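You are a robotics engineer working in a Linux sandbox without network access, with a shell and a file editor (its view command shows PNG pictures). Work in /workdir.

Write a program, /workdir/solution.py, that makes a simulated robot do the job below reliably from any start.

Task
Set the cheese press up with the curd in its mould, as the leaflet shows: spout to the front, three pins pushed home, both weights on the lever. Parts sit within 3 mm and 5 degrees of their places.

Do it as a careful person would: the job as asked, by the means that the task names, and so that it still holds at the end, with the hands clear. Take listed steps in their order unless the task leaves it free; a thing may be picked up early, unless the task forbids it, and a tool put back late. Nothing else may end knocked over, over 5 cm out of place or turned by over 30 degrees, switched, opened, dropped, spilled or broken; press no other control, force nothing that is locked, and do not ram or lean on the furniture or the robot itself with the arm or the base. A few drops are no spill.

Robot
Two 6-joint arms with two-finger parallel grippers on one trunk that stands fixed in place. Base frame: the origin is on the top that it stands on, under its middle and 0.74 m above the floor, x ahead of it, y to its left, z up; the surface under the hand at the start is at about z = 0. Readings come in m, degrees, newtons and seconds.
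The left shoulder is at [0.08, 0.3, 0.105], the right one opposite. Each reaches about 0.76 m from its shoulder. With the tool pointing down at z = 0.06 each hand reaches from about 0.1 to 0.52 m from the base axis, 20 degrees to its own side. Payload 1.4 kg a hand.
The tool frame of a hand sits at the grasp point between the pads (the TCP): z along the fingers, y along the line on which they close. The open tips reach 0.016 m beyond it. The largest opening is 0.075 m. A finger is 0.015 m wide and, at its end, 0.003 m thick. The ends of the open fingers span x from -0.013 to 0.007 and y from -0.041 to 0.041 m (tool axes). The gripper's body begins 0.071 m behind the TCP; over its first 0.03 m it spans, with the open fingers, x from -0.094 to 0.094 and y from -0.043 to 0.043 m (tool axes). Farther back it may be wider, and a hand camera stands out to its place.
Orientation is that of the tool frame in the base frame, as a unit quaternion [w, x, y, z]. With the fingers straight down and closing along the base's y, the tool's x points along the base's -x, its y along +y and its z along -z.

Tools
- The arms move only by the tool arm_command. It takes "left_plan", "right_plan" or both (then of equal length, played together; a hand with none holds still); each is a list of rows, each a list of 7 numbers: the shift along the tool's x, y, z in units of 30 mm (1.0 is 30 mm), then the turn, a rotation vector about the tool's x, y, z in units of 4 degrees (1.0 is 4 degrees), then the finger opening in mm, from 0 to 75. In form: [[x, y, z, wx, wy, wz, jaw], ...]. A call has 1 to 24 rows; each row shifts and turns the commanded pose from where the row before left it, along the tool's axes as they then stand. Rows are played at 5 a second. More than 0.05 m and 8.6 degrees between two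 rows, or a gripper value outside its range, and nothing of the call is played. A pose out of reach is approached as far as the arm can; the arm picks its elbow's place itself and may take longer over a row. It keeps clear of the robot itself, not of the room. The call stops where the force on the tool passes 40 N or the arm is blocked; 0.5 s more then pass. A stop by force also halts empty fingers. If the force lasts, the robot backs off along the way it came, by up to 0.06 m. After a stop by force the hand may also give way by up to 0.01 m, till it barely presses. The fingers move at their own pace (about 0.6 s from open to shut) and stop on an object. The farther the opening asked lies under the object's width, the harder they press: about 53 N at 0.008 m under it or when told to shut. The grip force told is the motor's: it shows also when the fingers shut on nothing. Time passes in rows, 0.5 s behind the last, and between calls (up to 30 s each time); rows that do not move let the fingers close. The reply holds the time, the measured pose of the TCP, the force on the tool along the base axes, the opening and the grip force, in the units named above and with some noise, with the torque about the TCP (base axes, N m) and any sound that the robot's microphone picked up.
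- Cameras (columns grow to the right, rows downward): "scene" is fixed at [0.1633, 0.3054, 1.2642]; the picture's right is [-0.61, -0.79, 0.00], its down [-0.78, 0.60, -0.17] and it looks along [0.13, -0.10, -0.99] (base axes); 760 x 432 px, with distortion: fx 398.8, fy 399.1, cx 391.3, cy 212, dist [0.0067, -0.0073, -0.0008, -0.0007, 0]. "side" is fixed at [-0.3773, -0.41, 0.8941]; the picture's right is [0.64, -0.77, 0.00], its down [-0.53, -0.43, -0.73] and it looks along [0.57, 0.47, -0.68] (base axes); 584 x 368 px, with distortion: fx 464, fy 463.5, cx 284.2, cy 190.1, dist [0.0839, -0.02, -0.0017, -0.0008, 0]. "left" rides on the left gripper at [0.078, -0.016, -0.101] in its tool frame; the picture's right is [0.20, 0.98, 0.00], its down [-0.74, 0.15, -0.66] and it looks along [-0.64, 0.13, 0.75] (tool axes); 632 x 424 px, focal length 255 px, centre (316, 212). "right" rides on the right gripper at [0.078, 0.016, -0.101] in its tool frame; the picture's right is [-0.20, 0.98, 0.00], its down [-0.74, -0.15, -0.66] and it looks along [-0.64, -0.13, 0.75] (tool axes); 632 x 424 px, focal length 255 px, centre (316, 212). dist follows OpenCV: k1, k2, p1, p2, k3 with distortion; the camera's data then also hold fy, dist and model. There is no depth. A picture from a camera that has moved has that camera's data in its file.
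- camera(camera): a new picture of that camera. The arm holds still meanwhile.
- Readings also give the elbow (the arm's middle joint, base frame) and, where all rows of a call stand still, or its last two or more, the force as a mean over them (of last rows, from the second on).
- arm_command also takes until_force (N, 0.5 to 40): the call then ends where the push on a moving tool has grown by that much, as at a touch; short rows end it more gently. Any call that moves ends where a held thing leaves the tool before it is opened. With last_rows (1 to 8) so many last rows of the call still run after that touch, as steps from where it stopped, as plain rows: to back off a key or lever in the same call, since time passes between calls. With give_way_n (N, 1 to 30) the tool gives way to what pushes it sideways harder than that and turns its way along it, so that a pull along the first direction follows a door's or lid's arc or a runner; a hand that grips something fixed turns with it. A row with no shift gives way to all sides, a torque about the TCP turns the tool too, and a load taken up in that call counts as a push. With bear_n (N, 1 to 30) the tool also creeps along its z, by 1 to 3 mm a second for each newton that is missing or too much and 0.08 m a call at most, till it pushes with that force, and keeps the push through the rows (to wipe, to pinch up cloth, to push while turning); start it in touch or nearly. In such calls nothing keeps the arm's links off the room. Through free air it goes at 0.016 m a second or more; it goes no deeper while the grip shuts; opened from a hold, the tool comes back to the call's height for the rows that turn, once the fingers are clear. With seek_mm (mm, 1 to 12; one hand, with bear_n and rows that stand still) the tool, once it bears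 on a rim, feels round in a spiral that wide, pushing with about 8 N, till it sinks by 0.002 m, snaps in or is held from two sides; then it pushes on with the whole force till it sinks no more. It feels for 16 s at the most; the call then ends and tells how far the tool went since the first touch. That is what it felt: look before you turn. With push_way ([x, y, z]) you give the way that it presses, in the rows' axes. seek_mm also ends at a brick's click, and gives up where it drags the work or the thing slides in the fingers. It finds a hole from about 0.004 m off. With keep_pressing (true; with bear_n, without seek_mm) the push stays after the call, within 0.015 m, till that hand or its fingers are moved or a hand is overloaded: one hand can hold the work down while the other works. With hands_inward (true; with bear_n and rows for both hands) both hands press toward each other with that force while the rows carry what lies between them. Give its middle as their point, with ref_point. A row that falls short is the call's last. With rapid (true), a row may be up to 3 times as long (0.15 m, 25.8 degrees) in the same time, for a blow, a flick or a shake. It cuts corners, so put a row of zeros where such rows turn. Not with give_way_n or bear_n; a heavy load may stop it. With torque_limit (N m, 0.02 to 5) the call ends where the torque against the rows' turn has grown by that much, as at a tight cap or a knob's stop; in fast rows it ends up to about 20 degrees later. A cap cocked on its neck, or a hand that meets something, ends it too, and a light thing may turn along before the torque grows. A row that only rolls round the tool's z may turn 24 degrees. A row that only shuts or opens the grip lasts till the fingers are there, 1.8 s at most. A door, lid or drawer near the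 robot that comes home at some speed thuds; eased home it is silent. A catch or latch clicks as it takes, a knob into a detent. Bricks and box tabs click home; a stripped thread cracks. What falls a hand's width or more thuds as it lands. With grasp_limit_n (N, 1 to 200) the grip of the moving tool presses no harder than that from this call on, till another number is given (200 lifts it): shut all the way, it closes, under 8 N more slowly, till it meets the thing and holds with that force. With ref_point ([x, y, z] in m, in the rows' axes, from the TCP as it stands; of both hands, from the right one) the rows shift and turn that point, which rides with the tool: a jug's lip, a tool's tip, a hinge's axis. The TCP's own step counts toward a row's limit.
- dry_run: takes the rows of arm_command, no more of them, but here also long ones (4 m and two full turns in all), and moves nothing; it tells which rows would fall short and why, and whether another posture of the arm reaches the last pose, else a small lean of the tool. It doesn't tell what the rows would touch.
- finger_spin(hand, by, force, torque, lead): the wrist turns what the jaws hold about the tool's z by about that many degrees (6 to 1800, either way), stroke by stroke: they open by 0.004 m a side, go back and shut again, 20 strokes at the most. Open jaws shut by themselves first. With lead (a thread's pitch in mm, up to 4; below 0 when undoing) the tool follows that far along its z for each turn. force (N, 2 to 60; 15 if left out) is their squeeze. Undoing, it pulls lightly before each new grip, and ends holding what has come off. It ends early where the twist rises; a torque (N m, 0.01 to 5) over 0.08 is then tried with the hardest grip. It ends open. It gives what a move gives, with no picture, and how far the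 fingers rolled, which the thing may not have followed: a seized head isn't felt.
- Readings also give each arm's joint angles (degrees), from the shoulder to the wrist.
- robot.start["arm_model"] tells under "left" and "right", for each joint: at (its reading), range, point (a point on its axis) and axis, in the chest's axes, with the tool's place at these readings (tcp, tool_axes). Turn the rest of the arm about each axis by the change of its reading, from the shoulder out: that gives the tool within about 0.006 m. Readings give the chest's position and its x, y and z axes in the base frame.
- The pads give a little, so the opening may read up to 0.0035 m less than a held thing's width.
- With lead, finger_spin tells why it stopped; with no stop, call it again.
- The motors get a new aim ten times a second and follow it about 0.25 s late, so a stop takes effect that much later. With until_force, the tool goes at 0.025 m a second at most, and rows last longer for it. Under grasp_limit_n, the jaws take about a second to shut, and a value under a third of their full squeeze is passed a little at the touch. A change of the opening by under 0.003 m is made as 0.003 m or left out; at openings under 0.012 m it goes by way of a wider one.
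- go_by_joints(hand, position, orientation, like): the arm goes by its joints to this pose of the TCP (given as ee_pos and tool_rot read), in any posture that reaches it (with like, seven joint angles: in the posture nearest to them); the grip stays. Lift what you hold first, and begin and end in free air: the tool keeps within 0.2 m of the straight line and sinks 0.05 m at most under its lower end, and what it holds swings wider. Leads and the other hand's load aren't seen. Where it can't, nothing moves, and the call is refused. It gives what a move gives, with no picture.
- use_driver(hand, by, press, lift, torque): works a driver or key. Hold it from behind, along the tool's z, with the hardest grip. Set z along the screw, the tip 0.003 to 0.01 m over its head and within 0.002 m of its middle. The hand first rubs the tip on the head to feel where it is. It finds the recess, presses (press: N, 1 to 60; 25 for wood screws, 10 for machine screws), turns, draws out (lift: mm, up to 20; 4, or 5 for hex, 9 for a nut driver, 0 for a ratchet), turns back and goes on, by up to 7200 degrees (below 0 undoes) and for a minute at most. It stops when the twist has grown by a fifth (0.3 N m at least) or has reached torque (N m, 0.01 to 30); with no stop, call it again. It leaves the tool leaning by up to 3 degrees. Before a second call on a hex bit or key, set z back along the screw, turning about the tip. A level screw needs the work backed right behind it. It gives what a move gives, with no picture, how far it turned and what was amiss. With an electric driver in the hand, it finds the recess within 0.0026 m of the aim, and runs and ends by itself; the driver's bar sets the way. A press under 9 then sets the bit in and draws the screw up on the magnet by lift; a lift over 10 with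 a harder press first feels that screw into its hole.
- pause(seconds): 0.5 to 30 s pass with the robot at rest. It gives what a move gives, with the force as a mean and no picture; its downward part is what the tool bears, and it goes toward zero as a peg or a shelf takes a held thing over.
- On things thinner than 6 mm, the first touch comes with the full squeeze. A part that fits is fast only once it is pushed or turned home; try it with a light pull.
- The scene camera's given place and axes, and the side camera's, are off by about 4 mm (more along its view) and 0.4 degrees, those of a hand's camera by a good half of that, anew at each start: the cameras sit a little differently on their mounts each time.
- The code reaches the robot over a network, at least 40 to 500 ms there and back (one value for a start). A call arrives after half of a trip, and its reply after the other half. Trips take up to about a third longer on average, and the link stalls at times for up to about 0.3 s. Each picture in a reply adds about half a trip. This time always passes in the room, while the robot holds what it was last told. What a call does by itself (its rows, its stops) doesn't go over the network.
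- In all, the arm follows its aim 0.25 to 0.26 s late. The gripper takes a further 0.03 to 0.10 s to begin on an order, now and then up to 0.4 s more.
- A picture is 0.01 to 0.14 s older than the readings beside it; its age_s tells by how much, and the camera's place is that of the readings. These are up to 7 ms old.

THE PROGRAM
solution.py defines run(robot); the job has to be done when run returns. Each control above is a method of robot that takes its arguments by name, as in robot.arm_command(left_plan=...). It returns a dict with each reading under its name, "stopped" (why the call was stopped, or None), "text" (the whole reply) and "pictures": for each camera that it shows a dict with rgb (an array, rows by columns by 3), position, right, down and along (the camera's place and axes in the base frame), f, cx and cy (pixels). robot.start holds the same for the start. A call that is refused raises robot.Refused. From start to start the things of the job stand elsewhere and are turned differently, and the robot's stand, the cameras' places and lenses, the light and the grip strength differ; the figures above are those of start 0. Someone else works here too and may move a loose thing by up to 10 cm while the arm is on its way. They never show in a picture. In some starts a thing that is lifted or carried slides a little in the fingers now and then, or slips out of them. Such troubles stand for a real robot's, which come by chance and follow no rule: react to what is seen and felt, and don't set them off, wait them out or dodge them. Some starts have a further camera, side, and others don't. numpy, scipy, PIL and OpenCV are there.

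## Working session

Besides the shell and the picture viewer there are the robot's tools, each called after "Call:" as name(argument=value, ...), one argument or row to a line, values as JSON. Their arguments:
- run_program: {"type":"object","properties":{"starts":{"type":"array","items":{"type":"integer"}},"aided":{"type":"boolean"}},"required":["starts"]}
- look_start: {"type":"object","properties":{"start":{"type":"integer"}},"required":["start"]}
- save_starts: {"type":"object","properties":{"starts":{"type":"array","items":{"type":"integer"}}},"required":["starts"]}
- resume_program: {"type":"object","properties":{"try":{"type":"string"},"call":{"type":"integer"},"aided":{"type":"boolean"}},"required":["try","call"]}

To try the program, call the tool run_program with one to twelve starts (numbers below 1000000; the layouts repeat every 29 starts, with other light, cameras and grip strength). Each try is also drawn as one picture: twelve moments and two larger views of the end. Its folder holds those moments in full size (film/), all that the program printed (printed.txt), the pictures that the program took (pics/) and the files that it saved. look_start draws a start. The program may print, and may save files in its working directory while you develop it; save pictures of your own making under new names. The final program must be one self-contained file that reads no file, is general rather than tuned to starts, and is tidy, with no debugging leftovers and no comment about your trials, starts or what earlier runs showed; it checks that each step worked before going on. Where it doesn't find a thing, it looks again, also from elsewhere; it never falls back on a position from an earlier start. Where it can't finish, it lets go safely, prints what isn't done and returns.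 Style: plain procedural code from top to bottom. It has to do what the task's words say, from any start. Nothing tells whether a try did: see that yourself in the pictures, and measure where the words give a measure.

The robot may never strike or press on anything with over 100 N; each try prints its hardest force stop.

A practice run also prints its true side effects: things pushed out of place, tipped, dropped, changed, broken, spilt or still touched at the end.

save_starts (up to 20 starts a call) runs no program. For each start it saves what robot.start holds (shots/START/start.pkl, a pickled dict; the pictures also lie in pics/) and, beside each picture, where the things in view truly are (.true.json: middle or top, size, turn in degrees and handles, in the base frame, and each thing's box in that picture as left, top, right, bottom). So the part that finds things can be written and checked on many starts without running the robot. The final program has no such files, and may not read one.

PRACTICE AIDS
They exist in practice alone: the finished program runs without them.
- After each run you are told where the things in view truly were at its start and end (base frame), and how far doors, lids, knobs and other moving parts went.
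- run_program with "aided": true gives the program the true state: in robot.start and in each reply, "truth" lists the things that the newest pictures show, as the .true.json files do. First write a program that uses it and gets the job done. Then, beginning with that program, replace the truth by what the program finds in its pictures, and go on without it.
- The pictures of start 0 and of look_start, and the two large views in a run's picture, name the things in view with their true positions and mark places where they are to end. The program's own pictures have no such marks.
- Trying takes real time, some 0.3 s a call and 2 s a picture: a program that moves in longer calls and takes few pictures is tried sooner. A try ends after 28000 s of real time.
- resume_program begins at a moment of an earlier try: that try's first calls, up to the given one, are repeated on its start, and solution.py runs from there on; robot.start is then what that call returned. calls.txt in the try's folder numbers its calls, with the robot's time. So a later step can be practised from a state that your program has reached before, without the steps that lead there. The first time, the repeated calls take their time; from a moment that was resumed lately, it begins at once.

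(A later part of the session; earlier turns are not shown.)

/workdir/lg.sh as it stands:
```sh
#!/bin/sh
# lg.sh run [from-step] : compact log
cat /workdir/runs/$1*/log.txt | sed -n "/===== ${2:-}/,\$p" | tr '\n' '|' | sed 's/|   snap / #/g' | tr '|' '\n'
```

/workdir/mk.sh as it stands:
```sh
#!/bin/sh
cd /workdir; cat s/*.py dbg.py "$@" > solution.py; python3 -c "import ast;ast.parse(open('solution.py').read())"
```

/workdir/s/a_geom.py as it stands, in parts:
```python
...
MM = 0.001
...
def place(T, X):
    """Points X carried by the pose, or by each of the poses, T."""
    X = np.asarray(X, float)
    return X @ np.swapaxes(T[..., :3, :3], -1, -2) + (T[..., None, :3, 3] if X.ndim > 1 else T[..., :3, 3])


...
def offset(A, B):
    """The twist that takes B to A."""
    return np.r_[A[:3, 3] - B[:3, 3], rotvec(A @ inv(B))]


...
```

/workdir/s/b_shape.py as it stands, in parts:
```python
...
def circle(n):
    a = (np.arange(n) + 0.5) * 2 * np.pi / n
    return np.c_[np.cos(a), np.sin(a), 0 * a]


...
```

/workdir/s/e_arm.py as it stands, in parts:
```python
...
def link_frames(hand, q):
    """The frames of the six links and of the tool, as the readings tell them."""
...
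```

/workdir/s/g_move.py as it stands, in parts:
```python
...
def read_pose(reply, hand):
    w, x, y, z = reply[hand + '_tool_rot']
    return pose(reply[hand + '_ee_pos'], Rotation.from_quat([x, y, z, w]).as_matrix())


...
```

Call:
run_program(
  starts=[0,8],
  aided=true,
)

```text
start 0: the program ran to its end; ended at 895 s after 533 calls; force stops 0; side effects: press pin is still touched; picture: runs/028_start0/film.png
truly, at the start (base frame, m): steel whey tray middle [0.297, 0.536, 0.009], turned -91.0 degrees; white cheese mould middle [0.248, 0.358, 0.039], turned -102.0 degrees; fresh curd middle [0.37, 0.363, 0.035], turned 172.0 degrees; green follower middle [0.092, 0.008, 0.017], turned 178.0 degrees; oak cross beam middle [0.26, -0.101, 0.012], turned -89.0 degrees; red press pin middle [0.363, -0.074, 0.008], turned -97.0 degrees; red press pin middle [0.395, -0.142, 0.008], turned -93.0 degrees; red press pin middle [0.391, -0.188, 0.008], turned -93.0 degrees; beech plunger middle [0.547, 0.068, 0.037], turned 166.0 degrees; ash lever middle [0.534, -0.211, 0.028], turned -59.0 degrees; iron press weight middle [0.173, -0.23, 0.009], turned -59.0 degrees; iron press weight middle [0.345, -0.253, 0.009], turned 172.0 degrees; curd stand middle [0.384, 0.343, 0.003], turned -99.0 degrees; plunger stand middle [0.233, 0.135, 0.013], turned -90.0 degrees; cheese press leaflet middle [0.629, 0.438, 0.133], turned -97.0 degrees
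truly, at the end (base frame, m): steel whey tray middle [0.345, 0.119, 0.031], turned -89.0 degrees; white cheese mould middle [0.358, 0.122, 0.069], turned -141.0 degrees; fresh curd middle [0.358, 0.122, 0.055], turned 121.0 degrees; green follower middle [0.358, 0.12, 0.101], turned -126.0 degrees; oak cross beam middle [0.358, 0.12, 0.152], turned -90.0 degrees; red press pin middle [0.432, -0.099, 0.167], turned -151.0 degrees; red press pin middle [0.395, -0.142, 0.008], turned -93.0 degrees; red press pin middle [0.391, -0.188, 0.008], turned -93.0 degrees; beech plunger middle [0.547, 0.068, 0.037], turned 166.0 degrees; ash lever middle [0.534, -0.211, 0.028], turned -59.0 degrees; iron press weight middle [0.173, -0.23, 0.009], turned -59.0 degrees; iron press weight middle [0.345, -0.253, 0.009], turned 172.0 degrees; plunger stand middle [0.233, 0.135, 0.013], turned -90.0 degrees; separator disc middle [0.163, -0.876, 0.013], turned -90.0 degrees
follower, try 1: the follower is not in the fingers as it was taken
left pin, try 1: the left pin does not go in
left pin, try 2: no free way for the left arm
left pin, try 3: the left arm has not kept to its way
left pin, try 4: the left arm has not kept to its way
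left pin, try 5: the left arm has not kept to its way
left pin, try 6: the left arm has not kept to its way
left pin, try 7: the left arm has not kept to its way
Stopped: the left pin could not be set.
While clearing the hands: no free way for the left arm
Not done: left pin, right pin, plunger, lever, lever pin, first weight, second weight.

start 8: the program ran to its end; ended at 1474 s after 1034 calls; force stops 0; side effects: none; picture: runs/028_start8/film.png
truly, at the start (base frame, m): steel whey tray middle [0.252, 0.386, 0.009], turned -68.0 degrees; white cheese mould middle [0.167, 0.142, 0.039], turned -60.0 degrees; fresh curd middle [0.353, 0.233, 0.035], turned -77.0 degrees; green follower middle [0.532, 0.005, 0.017], turned 110.0 degrees; oak cross beam middle [0.245, -0.167, 0.012], turned -88.0 degrees; red press pin middle [0.329, -0.159, 0.008], turned -111.0 degrees; red press pin middle [0.355, -0.231, 0.008], turned -70.0 degrees; red press pin middle [0.337, -0.293, 0.008], turned -98.0 degrees; beech plunger middle [0.165, -0.104, 0.037], turned -118.0 degrees; ash lever middle [0.448, -0.316, 0.028], turned -87.0 degrees; iron press weight middle [0.204, -0.368, 0.009], turned -102.0 degrees; iron press weight middle [0.294, -0.43, 0.009], turned -133.0 degrees; curd stand middle [0.353, 0.233, 0.003], turned -77.0 degrees; cheese press leaflet middle [0.658, 0.382, 0.133], turned -89.0 degrees; plunger stand middle [0.233, 0.035, 0.013], turned -90.0 degrees
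truly, at the end (base frame, m): steel whey tray middle [0.344, 0.02, 0.031], turned -90.0 degrees; white cheese mould middle [0.357, 0.019, 0.068], turned -71.0 degrees; fresh curd middle [0.358, 0.019, 0.055], turned -116.0 degrees; green follower middle [0.355, 0.019, 0.101], turned 99.0 degrees; oak cross beam middle [0.358, 0.02, 0.152], turned -90.0 degrees; red press pin middle [0.346, 0.12, 0.152], turned -90.0 degrees; red press pin middle [0.356, 0.12, 0.206], turned -90.0 degrees; red press pin middle [0.346, -0.08, 0.152], turned -90.0 degrees; beech plunger middle [0.358, 0.02, 0.154], turned -87.0 degrees; ash lever middle [0.358, 0.005, 0.218], turned -90.0 degrees; iron press weight middle [0.359, -0.116, 0.212], turned -16.0 degrees; iron press weight middle [0.358, -0.116, 0.229], turned -71.0 degrees
left pin, try 1: the left pin is not in its seat
right pin, try 1: the right pin does not go in
right pin, try 2: the right pin is not in its seat
The cheese press is set up.
```

```bash
cd /workdir; for r in 028_start0 028_start8; do ./lg.sh $r mould | awk '/===== beam/{exit} 1' | grep '^=====\|^seated\|^release\|^sunk\|SETB\|^entered' | cut -c1-110;  ./lg.sh $r curd | awk '/===== beam/{exit} 1' | grep -A4 '^release' | grep onto | cut -c1-100; done; grep ODD runs/028_start*/log.txt | cut -c1-330 | head -8
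```

```text
===== mould
entered 0.83 1.00
release 1.06 1.27
seated mould 0.81 1.38 0.47 E[7.1 2.3 0.9] #52 #53
===== curd
entered 71.01 0.65
entered 54.69 0.72
release 45.29 0.99
sunk -0.0013139626 0.06367101 0.188211
===== follower
entered 12.45 1.11
SETBACK the follower is not in the fingers as it was taken
release 1.29 1.33
seated follower 0.71 1.96 1.71 E[7.4 2.8 0.7] #129 #130
onto 0.55 150 [0.2 -0.8 0.1 0.0 0.0 -0.0] E[5.2 0.5 -4.5] #82 #83
onto 0.47 161 [0.5 -0.1 -0.0 0.0 0.0 -0.0] E[6.4 -0.1 -2.4] #127 #128
===== mould
entered 0.65 0.26
release 1.97 0.67
seated mould 0.89 1.09 0.48 E[12.4 0.2 0.1] #53 #54
===== curd
entered 70.96 1.69
entered 53.24 0.51
release 45.38 0.60
sunk -0.071713015 -0.0301358 0.12911668
===== follower
entered 13.01 0.79
release 2.72 1.31
seated follower 0.73 2.62 2.54 E[13.2 -0.2 0.1] #131 #132
seated follower 0.81 2.06 0.27 E[13.0 -0.3 1.9] #134
onto 0.55 137 [-0.8 -1.7 0.8 0.0 -0.0 0.0] E[11.0 -1.3 -1.3] #95 #96
onto 0.61 212 [0.0 -0.4 0.2 0.1 -0.0 0.0] E[11.0 -1.3 -0.4] #129 #130
runs/028_start0/log.txt:ODD call 499 left 34.15 3.72 [48.8 34.1 54.2 55.7 93.7 -22.2] left hand out of reach, approached as far as the arm can: row 3 (row 3: the arm would meet the other arm; short by 0.012 m and 1.0 degrees) left joints allow a turn about the tool's z of: [0.0, -140.0]
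runs/028_start0/log.txt:ODD call 500 left 114.86 12.03 [48.9 34.2 54.4 55.7 93.7 -22.1] left hand out of reach, approached as far as the arm can: row 1 (row 1: the arm would meet the other arm; short by 0.005 m and 0.0 degrees) left joints allow a turn about the tool's z of: [0.0, -140.0]
runs/028_start0/log.txt:ODD call 501 left 242.12 25.24 [48.9 34.2 54.2 55.7 93.7 -22.1] left hand out of reach, approached as far as the arm can: row 1 (row 1: the arm would meet the other arm; short by 0.006 m and 1.0 degrees) left joints allow a turn about the tool's z of: [0.0, -140.0]
runs/028_start0/log.txt:ODD call 504 left 280.03 29.33 [48.9 34.1 54.4 55.5 93.7 -22.1] left hand out of reach, approached as far as the arm can: row 1 (row 1: the arm would meet the other arm; short by 0.005 m and 1.0 degrees) left joints allow a turn about the tool's z of: [0.0, -140.0]
runs/028_start0/log.txt:ODD call 505 left 360.66 38.02 [48.9 34.1 54.4 55.5 93.7 -22.1] left hand out of reach, approached as far as the arm can: row 1 (row 1: the arm would meet the other arm; short by 0.005 m and 0.0 degrees) left joints allow a turn about the tool's z of: [0.0, -140.0]
runs/028_start0/log.txt:ODD call 506 left 480.98 51.36 [48.9 34.1 54.4 55.5 93.7 -22.1] left hand out of reach, approached as far as the arm can: row 1 (row 1: the arm would meet the other arm; short by 0.005 m and 1.0 degrees) left joints allow a turn about the tool's z of: [0.0, -140.0]
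runs/028_start0/log.txt:ODD call 509 left 515.84 55.35 [48.9 34.1 54.4 55.5 93.7 -22.1] left hand out of reach, approached as far as the arm can: row 1 (row 1: the arm would meet the other arm; short by 0.005 m and 1.0 degrees) left joints allow a turn about the tool's z of: [0.0, -140.0]
runs/028_start0/log.txt:ODD call 510 left 588.96 64.04 [48.9 34.1 54.4 55.5 93.7 -22.1] left hand out of reach, approached as far as the arm can: row 1 (row 1: the arm would meet the other arm; short by 0.005 m and 0.0 degrees) left joints allow a turn about the tool's z of: [0.0, -140.0]
```

```bash
cd /workdir; export OMP_NUM_THREADS=1; cat >> dev.py <<'E'
def loadall(p):
    f=open(p,'rb'); D=[]
    while True:
        try: D.append(pickle.load(f))
        except EOFError: return D
def jac(h,q):
    fr=link_frames(h,q)[6]; return np.stack([offset(link_frames(h,q+1e-3*np.eye(6)[j])[6],fr)/np.radians(1e-3) for j in range(6)],1)
E
cat > t11.py <<'E'
exec(open('dev.py').read())
import matplotlib; matplotlib.use('Agg'); import matplotlib.pyplot as plt
D=[d for d in loadall('runs/028_start8/k.pkl') if d[2]=='right']
C=np.array([d[4] for d in D]); Q=np.array([d[5] for d in D]); tau=np.array([jac('right',d[5]).T@np.r_[d[6],d[7]] for d in D])
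dq=np.diff(Q,axis=0,prepend=Q[:1]); S=C-Q
fig,ax=plt.subplots(2,6,figsize=(18,6))
for j in range(6):
    ax[0,j].scatter(np.arcsinh(dq[:,j]/0.1),S[:,j],s=5,c=np.arange(len(S))); ax[0,j].set_title('j%d slack vs asinh(dq/.1)'%(j+1)); ax[0,j].set_ylim(np.percentile(S[:,j],[2,98])+[-.2,.2])
    ax[1,j].scatter(tau[:,j],S[:,j],s=5,c=np.arange(len(S)))
plt.tight_layout(); plt.savefig('v/a.png',dpi=80)
E
python3 t11.py && echo ok
```

```text
Traceback (most recent call last):
  File "/workdir/t11.py", line 2, in <module>
    import matplotlib; matplotlib.use('Agg'); import matplotlib.pyplot as plt
    ^^^^^^^^^^^^^^^^^
ModuleNotFoundError: No module named 'matplotlib'
```

```bash
cd /workdir; export OMP_NUM_THREADS=1; cat >> dev.py <<'E'
def scat(x,y,title,size=250,c=None):
    im=np.full((size,size,3),255,np.uint8); (x0,x1),(y0,y1)=np.nanpercentile(x,[0.5,99.5]),np.nanpercentile(y,[1,99]); c=np.arange(len(x))/len(x) if c is None else c
    for a,b,k in zip(x,y,c):
        if np.isfinite(a+b): cv2.circle(im,(int((a-x0)/(x1-x0)*(size-10)+5),int(size-5-(b-y0)/(y1-y0)*(size-30))),2,(int(255*(1-k)),60,int(255*k)),-1)
    cv2.putText(im,'%s x%.1f..%.1f y%.2f..%.2f'%(title,x0,x1,y0,y1),(2,12),0,0.38,(0,0,0),1); cv2.rectangle(im,(0,0),(size-1,size-1),(0,0,0)); return im
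E
cat > t11.py <<'E'
exec(open('dev.py').read())
D=[d for d in loadall('runs/028_start8/k.pkl') if d[2]=='right']
C=np.array([d[4] for d in D]); Q=np.array([d[5] for d in D]); tau=np.array([jac('right',d[5]).T@np.r_[d[6],d[7]] for d in D])
dq=np.diff(Q,axis=0,prepend=Q[:1]); S=C-Q
cv2.imwrite('v/a.png',np.vstack([np.hstack([scat(np.arcsinh(dq[:,j]/0.1),S[:,j],'j%d dq'%(j+1)) for j in range(6)]),np.hstack([scat(tau[:,j],S[:,j],'tau') for j in range(6)])]))
E
python3 t11.py && echo ok
```

```text
ok
```

View /workdir/v/a.png

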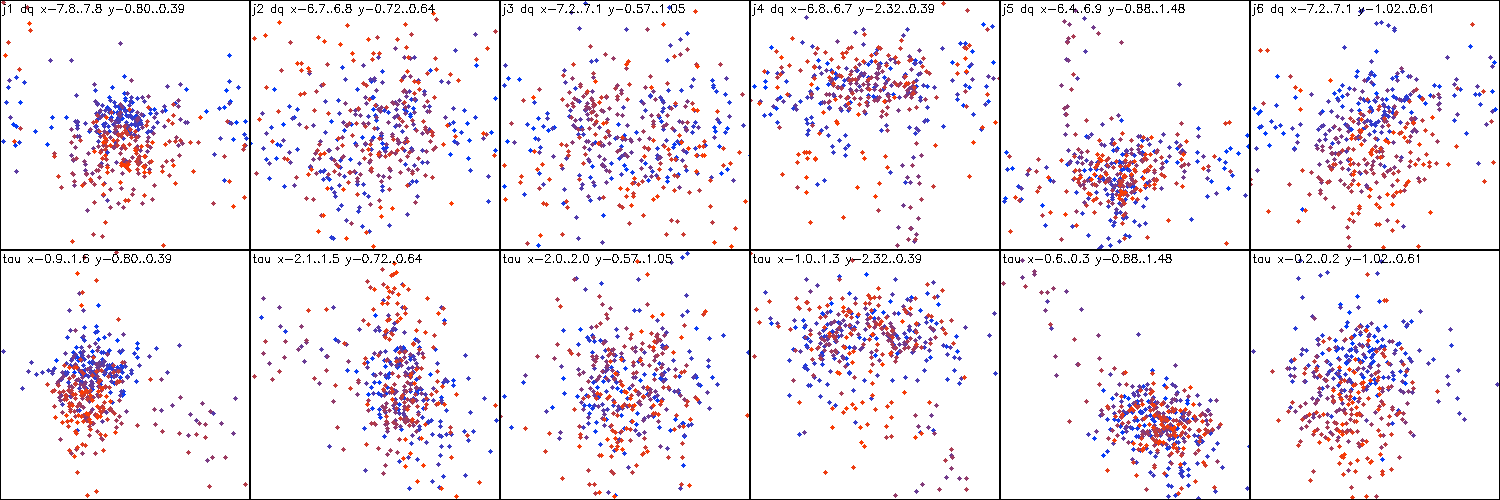

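```bash
cd /workdir; export OMP_NUM_THREADS=1; cat > t11.py <<'E'
exec(open('dev.py').read())
D=[d for d in loadall('runs/028_start8/k.pkl') if d[2]=='right']
C=np.array([d[4] for d in D]); Q=np.array([d[5] for d in D]); F=np.array([np.linalg.norm(d[6]) for d in D]); N=np.array([d[0] for d in D])
dq=np.diff(Q,axis=0); dc=np.diff(C,axis=0); S=C-Q
ok=(np.abs(dc).max(1)<1.5)&(F[1:]<5)&(F[:-1]<5)
print(ok.sum())
rows=[np.hstack([scat(dc[ok,j],dq[ok,j],'j%d dq/dc'%(j+1)) for j in range(6)])]
for j in range(6):
    k=np.flatnonzero(ok[1:]&ok[:-1])+1
    A=np.c_[dc[k,j],np.tanh(dc[k,j]/0.1),np.tanh(dc[k-1,j]/0.1),np.tanh(dq[k-1,j]/0.1),dq[k-1,j]-dc[k-1,j]]; y=dq[k,j]-dc[k,j]; c=np.linalg.lstsq(A,y,rcond=None)[0]
    print(j+1,'std',y.std().round(3),'after',(y-A@c).std().round(3),c.round(2))
cv2.imwrite('v/a.png',np.vstack(rows))
i=np.flatnonzero([d[1]=='left pin' for d in D])[14:40]
for k in i: print(N[k],D[k][3],np.round(dc[k-1],2),np.round(dq[k-1]-dc[k-1],2),np.round(D[k][6]))
E
python3 t11.py && echo ok
```

```text
223
1 std 0.116 after 0.111 [-0.02 -0.02  0.04 -0.03 -0.2 ]
2 std 0.175 after 0.155 [-0.21 -0.02  0.03  0.06 -0.44]
3 std 0.307 after 0.282 [-0.12 -0.01  0.02  0.07 -0.51]
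4 std 0.252 after 0.241 [-0.15 -0.02  0.03  0.03 -0.28]
5 std 0.194 after 0.187 [-0.12 -0.02  0.06  0.   -0.16]
6 std 0.207 after 0.179 [-0.15 -0.04  0.08  0.04 -0.17]
385 3 [ 0.22  0.25 -0.01  0.12 -0.36  0.31] [-0.06 -0.3   0.38 -0.36  0.04 -0.34] [ 1. -2. -1.]
386 3 [-0.1   0.26 -0.32  0.28 -0.    0.2 ] [ 0.07  0.32 -0.51  0.52  0.02  0.32] [-1.  1.  2.]
387 3 [-0.07 -0.32  0.51 -0.52 -0.03 -0.33] [ 0.03 -0.28  0.84 -0.66  0.03 -0.13] [-1. -2. -2.]
389 3 [ 0.17  0.41 -1.52  1.12  0.72  0.21] [-0.13  0.09 -0.52  0.25 -0.25 -0.  ] [-1. -2. -1.]
390 3 [-0.04 -0.07  0.44 -0.09  0.21 -0.09] [ 0.12 -0.02  0.44 -0.01  0.03  0.13] [0. 2. 0.]
391 3 [-0.12  0.01 -0.43  0.01 -0.04 -0.13] [-0.05  0.32 -0.87  0.54  0.07  0.01] [-0. -2. -2.]
393 3 [ 0.21 -0.24  1.07 -0.8  -0.38 -0.06] [ 0.09  0.03  0.2  -0.04  0.32  0.28] [0. 2. 1.]
394 3 [-0.23 -0.16 -0.01 -0.03 -0.33 -0.36] [-0.07 -0.38  0.46 -0.54 -0.2  -0.34] [-1. -2. -0.]
395 3 [ 0.07  0.38 -0.46  0.53  0.21  0.34] [-0.05 -0.2   0.16 -0.04 -0.25 -0.37] [-1. -3. -1.]
397 5 [-1.1   0.47 -0.72 -0.11 -0.09 -1.15] [-0.05 -0.12  0.27 -0.15  0.12  0.29] [-0.  4.  3.]
399 5 [-1.29  0.79 -1.38  0.21  0.11 -1.31] [ 0.22 -0.16  0.42 -0.29  0.04  0.29] [-1. -1.  0.]
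400 5 [-1.13  0.64 -1.02  0.01 -0.1  -1.18] [-0.08 -0.14  0.15 -0.15 -0.18 -0.19] [-0. -3. -2.]
401 5 [-1.13  0.73 -1.17  0.07 -0.11 -1.18] [-0.    0.44 -0.59  0.38  0.06  0.15] [-1. -5. -2.]
402 5 [-1.15  0.84 -1.37  0.16 -0.12 -1.2 ] [ 0.04  0.2  -0.56  0.45  0.02 -0.06] [-1. -3. -1.]
403 5 [-1.1   0.91 -1.5   0.24 -0.12 -1.15] [-0.03 -0.39  0.78 -0.38 -0.12 -0.01] [-0.  2.  3.]
404 3 [-0.11  0.1  -0.16  0.03 -0.01 -0.11] [ 0.05  0.07 -0.29  0.28 -0.11  0.07] [-2. -2. -1.]
405 3 [-0.39  0.36 -0.59  0.11 -0.05 -0.41] [ 0.17 -0.33  0.36  0.07 -0.49  0.12] [-4. -2. -1.]
406 3 [-0.36  0.34 -0.58  0.12 -0.04 -0.38] [ 0.17  0.   -0.1   0.37 -0.29  0.13] [-6. -3.  1.]
407 3 [-0.17  0.16 -0.28  0.06 -0.02 -0.17] [ 0.03  0.21 -0.48  0.36 -0.35  0.42] [-9. -5.  0.]
409 5 [ 1.14 -1.74  2.65 -0.84  0.63  1.37] [-0.51 -0.11  1.11 -1.73  0.71 -0.98] [1. 5. 1.]
411 2 [0. 0. 0. 0. 0. 0.] [ 0.08  0.05 -0.2   0.23  0.54  0.04] [1. 2. 0.]
412 2 [ 0. -0.  0. -0.  0.  0.] [ 0.07 -0.01  0.07 -0.08  0.12  0.05] [1. 2. 1.]
413 9 [-0.14 -5.96  2.61 -2.34 -0.95  6.35] [-0.16  0.45 -0.92  0.59  0.17 -0.2 ] [-2. -4. -2.]
415 24 [-84.37 -24.74  30.01  -9.89  -8.65  45.4 ] [ 0.07 -0.24  0.39 -0.07  0.14 -0.16] [ 0. -0. -1.]
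416 24 [-90.67 -17.57  20.77  -9.42  -7.76  51.45] [-0.2   0.31 -0.75  0.36 -0.05  0.07] [-0.  2. -1.]
417 3 [-6.45 -1.18  1.5  -0.74 -0.46  3.69] [-0.11 -0.24  0.38 -0.34 -0.17 -0.06] [-1. -1.  1.]
ok
```

View /workdir/v/a.png

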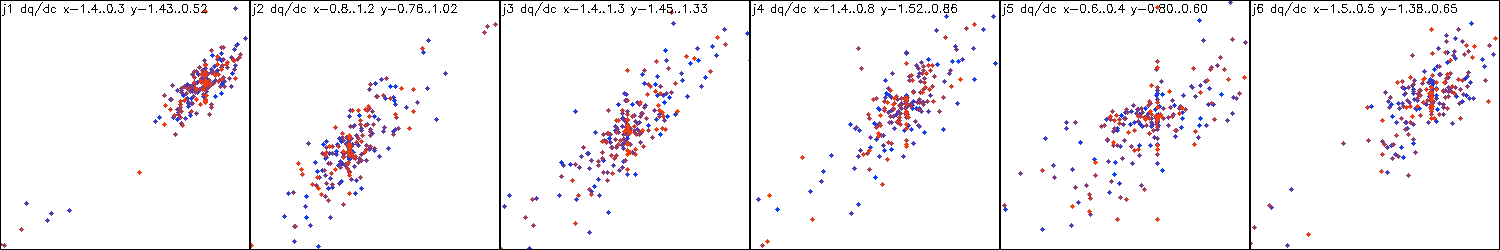

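```bash
cd /workdir; cat > /tmp/x.py <<'E'
def run(robot):
    rng=np.random.default_rng(0); h='right'
    r=robot.arm_command(right_plan=[[0,0,-0.3,0,0,0,0],[0.5,0,0,0,0,0,0]]); C=read_pose(robot.pause(seconds=2),h)
    for name,w in (('3 rows',[.36,.46,.18]),('1 row',[1]),('8 smooth',np.sin(np.pi*(np.arange(8)+.5)/8)**2),('16 smooth',np.sin(np.pi*(np.arange(16)+.5)/16)**2)):
        w=np.array(w)/np.sum(w); E=[]; here=np.zeros(3)
        for i in range(14):
            goal=rng.uniform(-1.5,1.5,3)*(i<13); d=goal-here; here=goal
            r=robot.arm_command(right_plan=[list(d*k/30)+[0,0,0,0] for k in w]); want=place(C,goal*MM)
            e=[read_pose(x,h)[:3,3]-want for x in (r,robot.pause(seconds=0.5),robot.pause(seconds=1.5))]
            E.append(np.r_[np.concatenate(e)*1e3,C[:3,:3]@d])
        E=np.array(E); print(name,'std',E[:,:9].std(0),'drift',(E[:,3:6]-E[:,:3]).std(0),(E[:,6:9]-E[:,3:6]).std(0))
        print('   slope',np.round([np.polyfit(E[:,9+k],E[:,6+k],1)[0] for k in range(3)],2))
E
./mk.sh /tmp/x.py
```

```text
(no output)
```

Call:
resume_program(
  try="028_start8",
  call=384,
)

```text
start 8: the program ran to its end; ended at 915 s after 170 calls; force stops 0; side effects: press pin is still touched; picture: runs/029_start8/film.png
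truly, at the start (base frame, m): steel whey tray middle [0.252, 0.386, 0.009], turned -68.0 degrees; white cheese mould middle [0.167, 0.142, 0.039], turned -60.0 degrees; fresh curd middle [0.353, 0.233, 0.035], turned -77.0 degrees; green follower middle [0.532, 0.005, 0.017], turned 110.0 degrees; oak cross beam middle [0.245, -0.167, 0.012], turned -88.0 degrees; red press pin middle [0.329, -0.159, 0.008], turned -111.0 degrees; red press pin middle [0.355, -0.231, 0.008], turned -70.0 degrees; red press pin middle [0.337, -0.293, 0.008], turned -98.0 degrees; beech plunger middle [0.165, -0.104, 0.037], turned -118.0 degrees; ash lever middle [0.448, -0.316, 0.028], turned -87.0 degrees; iron press weight middle [0.204, -0.368, 0.009], turned -102.0 degrees; iron press weight middle [0.294, -0.43, 0.009], turned -133.0 degrees; curd stand middle [0.353, 0.233, 0.003], turned -77.0 degrees; cheese press leaflet middle [0.658, 0.382, 0.133], turned -89.0 degrees; plunger stand middle [0.233, 0.035, 0.013], turned -90.0 degrees
truly, at the end (base frame, m): steel whey tray middle [0.344, 0.02, 0.031], turned -90.0 degrees; white cheese mould middle [0.357, 0.019, 0.068], turned -71.0 degrees; fresh curd middle [0.358, 0.019, 0.055], turned -116.0 degrees; green follower middle [0.355, 0.019, 0.101], turned 99.0 degrees; oak cross beam middle [0.359, 0.021, 0.152], turned -90.0 degrees; red press pin middle [0.297, 0.12, 0.162], turned -89.0 degrees; red press pin middle [0.355, -0.231, 0.008], turned -70.0 degrees; red press pin middle [0.337, -0.293, 0.008], turned -98.0 degrees; beech plunger middle [0.165, -0.104, 0.037], turned -118.0 degrees; ash lever middle [0.448, -0.316, 0.028], turned -87.0 degrees; iron press weight middle [0.204, -0.368, 0.009], turned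 -102.0 degrees; iron press weight middle [0.294, -0.43, 0.009], turned -133.0 degrees; plunger stand middle [0.233, 0.035, 0.013], turned -90.0 degrees; curd stand middle [0.353, 0.233, 0.003], turned -77.0 degrees
3 rows std [0.65 1.17 0.65 0.67 1.16 0.62 0.68 1.16 0.62] drift [0.05 0.14 0.22] [0.03 0.07 0.05]
   slope [-0.4   0.16 -0.11]
1 row std [0.72 1.04 0.47 0.69 1.05 0.53 0.69 1.05 0.51] drift [0.09 0.07 0.11] [0.03 0.06 0.07]
   slope [-0.43 -0.01 -0.21]
8 smooth std [0.85 1.05 0.64 0.85 1.09 0.59 0.85 1.12 0.55] drift [0.   0.13 0.27] [0.   0.07 0.06]
   slope [-0.39 -0.24 -0.2 ]
16 smooth std [0.73 0.93 0.51 0.73 0.93 0.49 0.73 0.95 0.48] drift [0.   0.05 0.05] [0.   0.06 0.07]
   slope [-0.38 -0.44 -0.15]
```

```bash
cd /workdir; cat mk.sh; wc s/*.py dbg.py; ls
```

```text
#!/bin/sh
cd /workdir; cat s/*.py dbg.py "$@" > solution.py; python3 -c "import ast;ast.parse(open('solution.py').read())"
   95   383  2617 s/a_geom.py
  115   760  4979 s/b_shape.py
  134  1253  8713 s/c_parts.py
  172  1491  9814 s/d_vision.py
  112   825  5340 s/e_arm.py
  174  1359  9050 s/f_plan.py
  261  1647 12552 s/g_move.py
  172  1323  9708 s/h_find.py
  177  1198  9160 s/i_grips.py
  181  1081  8501 s/j_hands.py
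  195  1220  9206 s/k_seat.py
  152   750  6432 s/m_run.py
   50   231  3242 dbg.py
 1990 13521 99314 total
ba.pkl
ba.py
c1.py
c2.py
dbg.py
dev.py
e1.py
e2.py
ed.py
fit.py
g1.py
g10.py
g11.py
g12.py
g13.py
g14.py
g2.py
g3.py
g4.py
g5.py
g6.py
g7.py
g8.py
g9.py
gh.py
kin.py
lg.sh
mk.sh
models.py
mont.py
o1.txt
o2.txt
old
p1.py
p2.py
p3.py
p4.py
params.json
pics
res.sh
runs
s
shots
show.py
solution.py
src
start0
t1.py
t10.py
t11.py
t2.py
t3.py
t4.py
t5.py
t6.py
t7.py
t8.py
t9.py
up.py
v
vs.py
x0.py
x1.py
```

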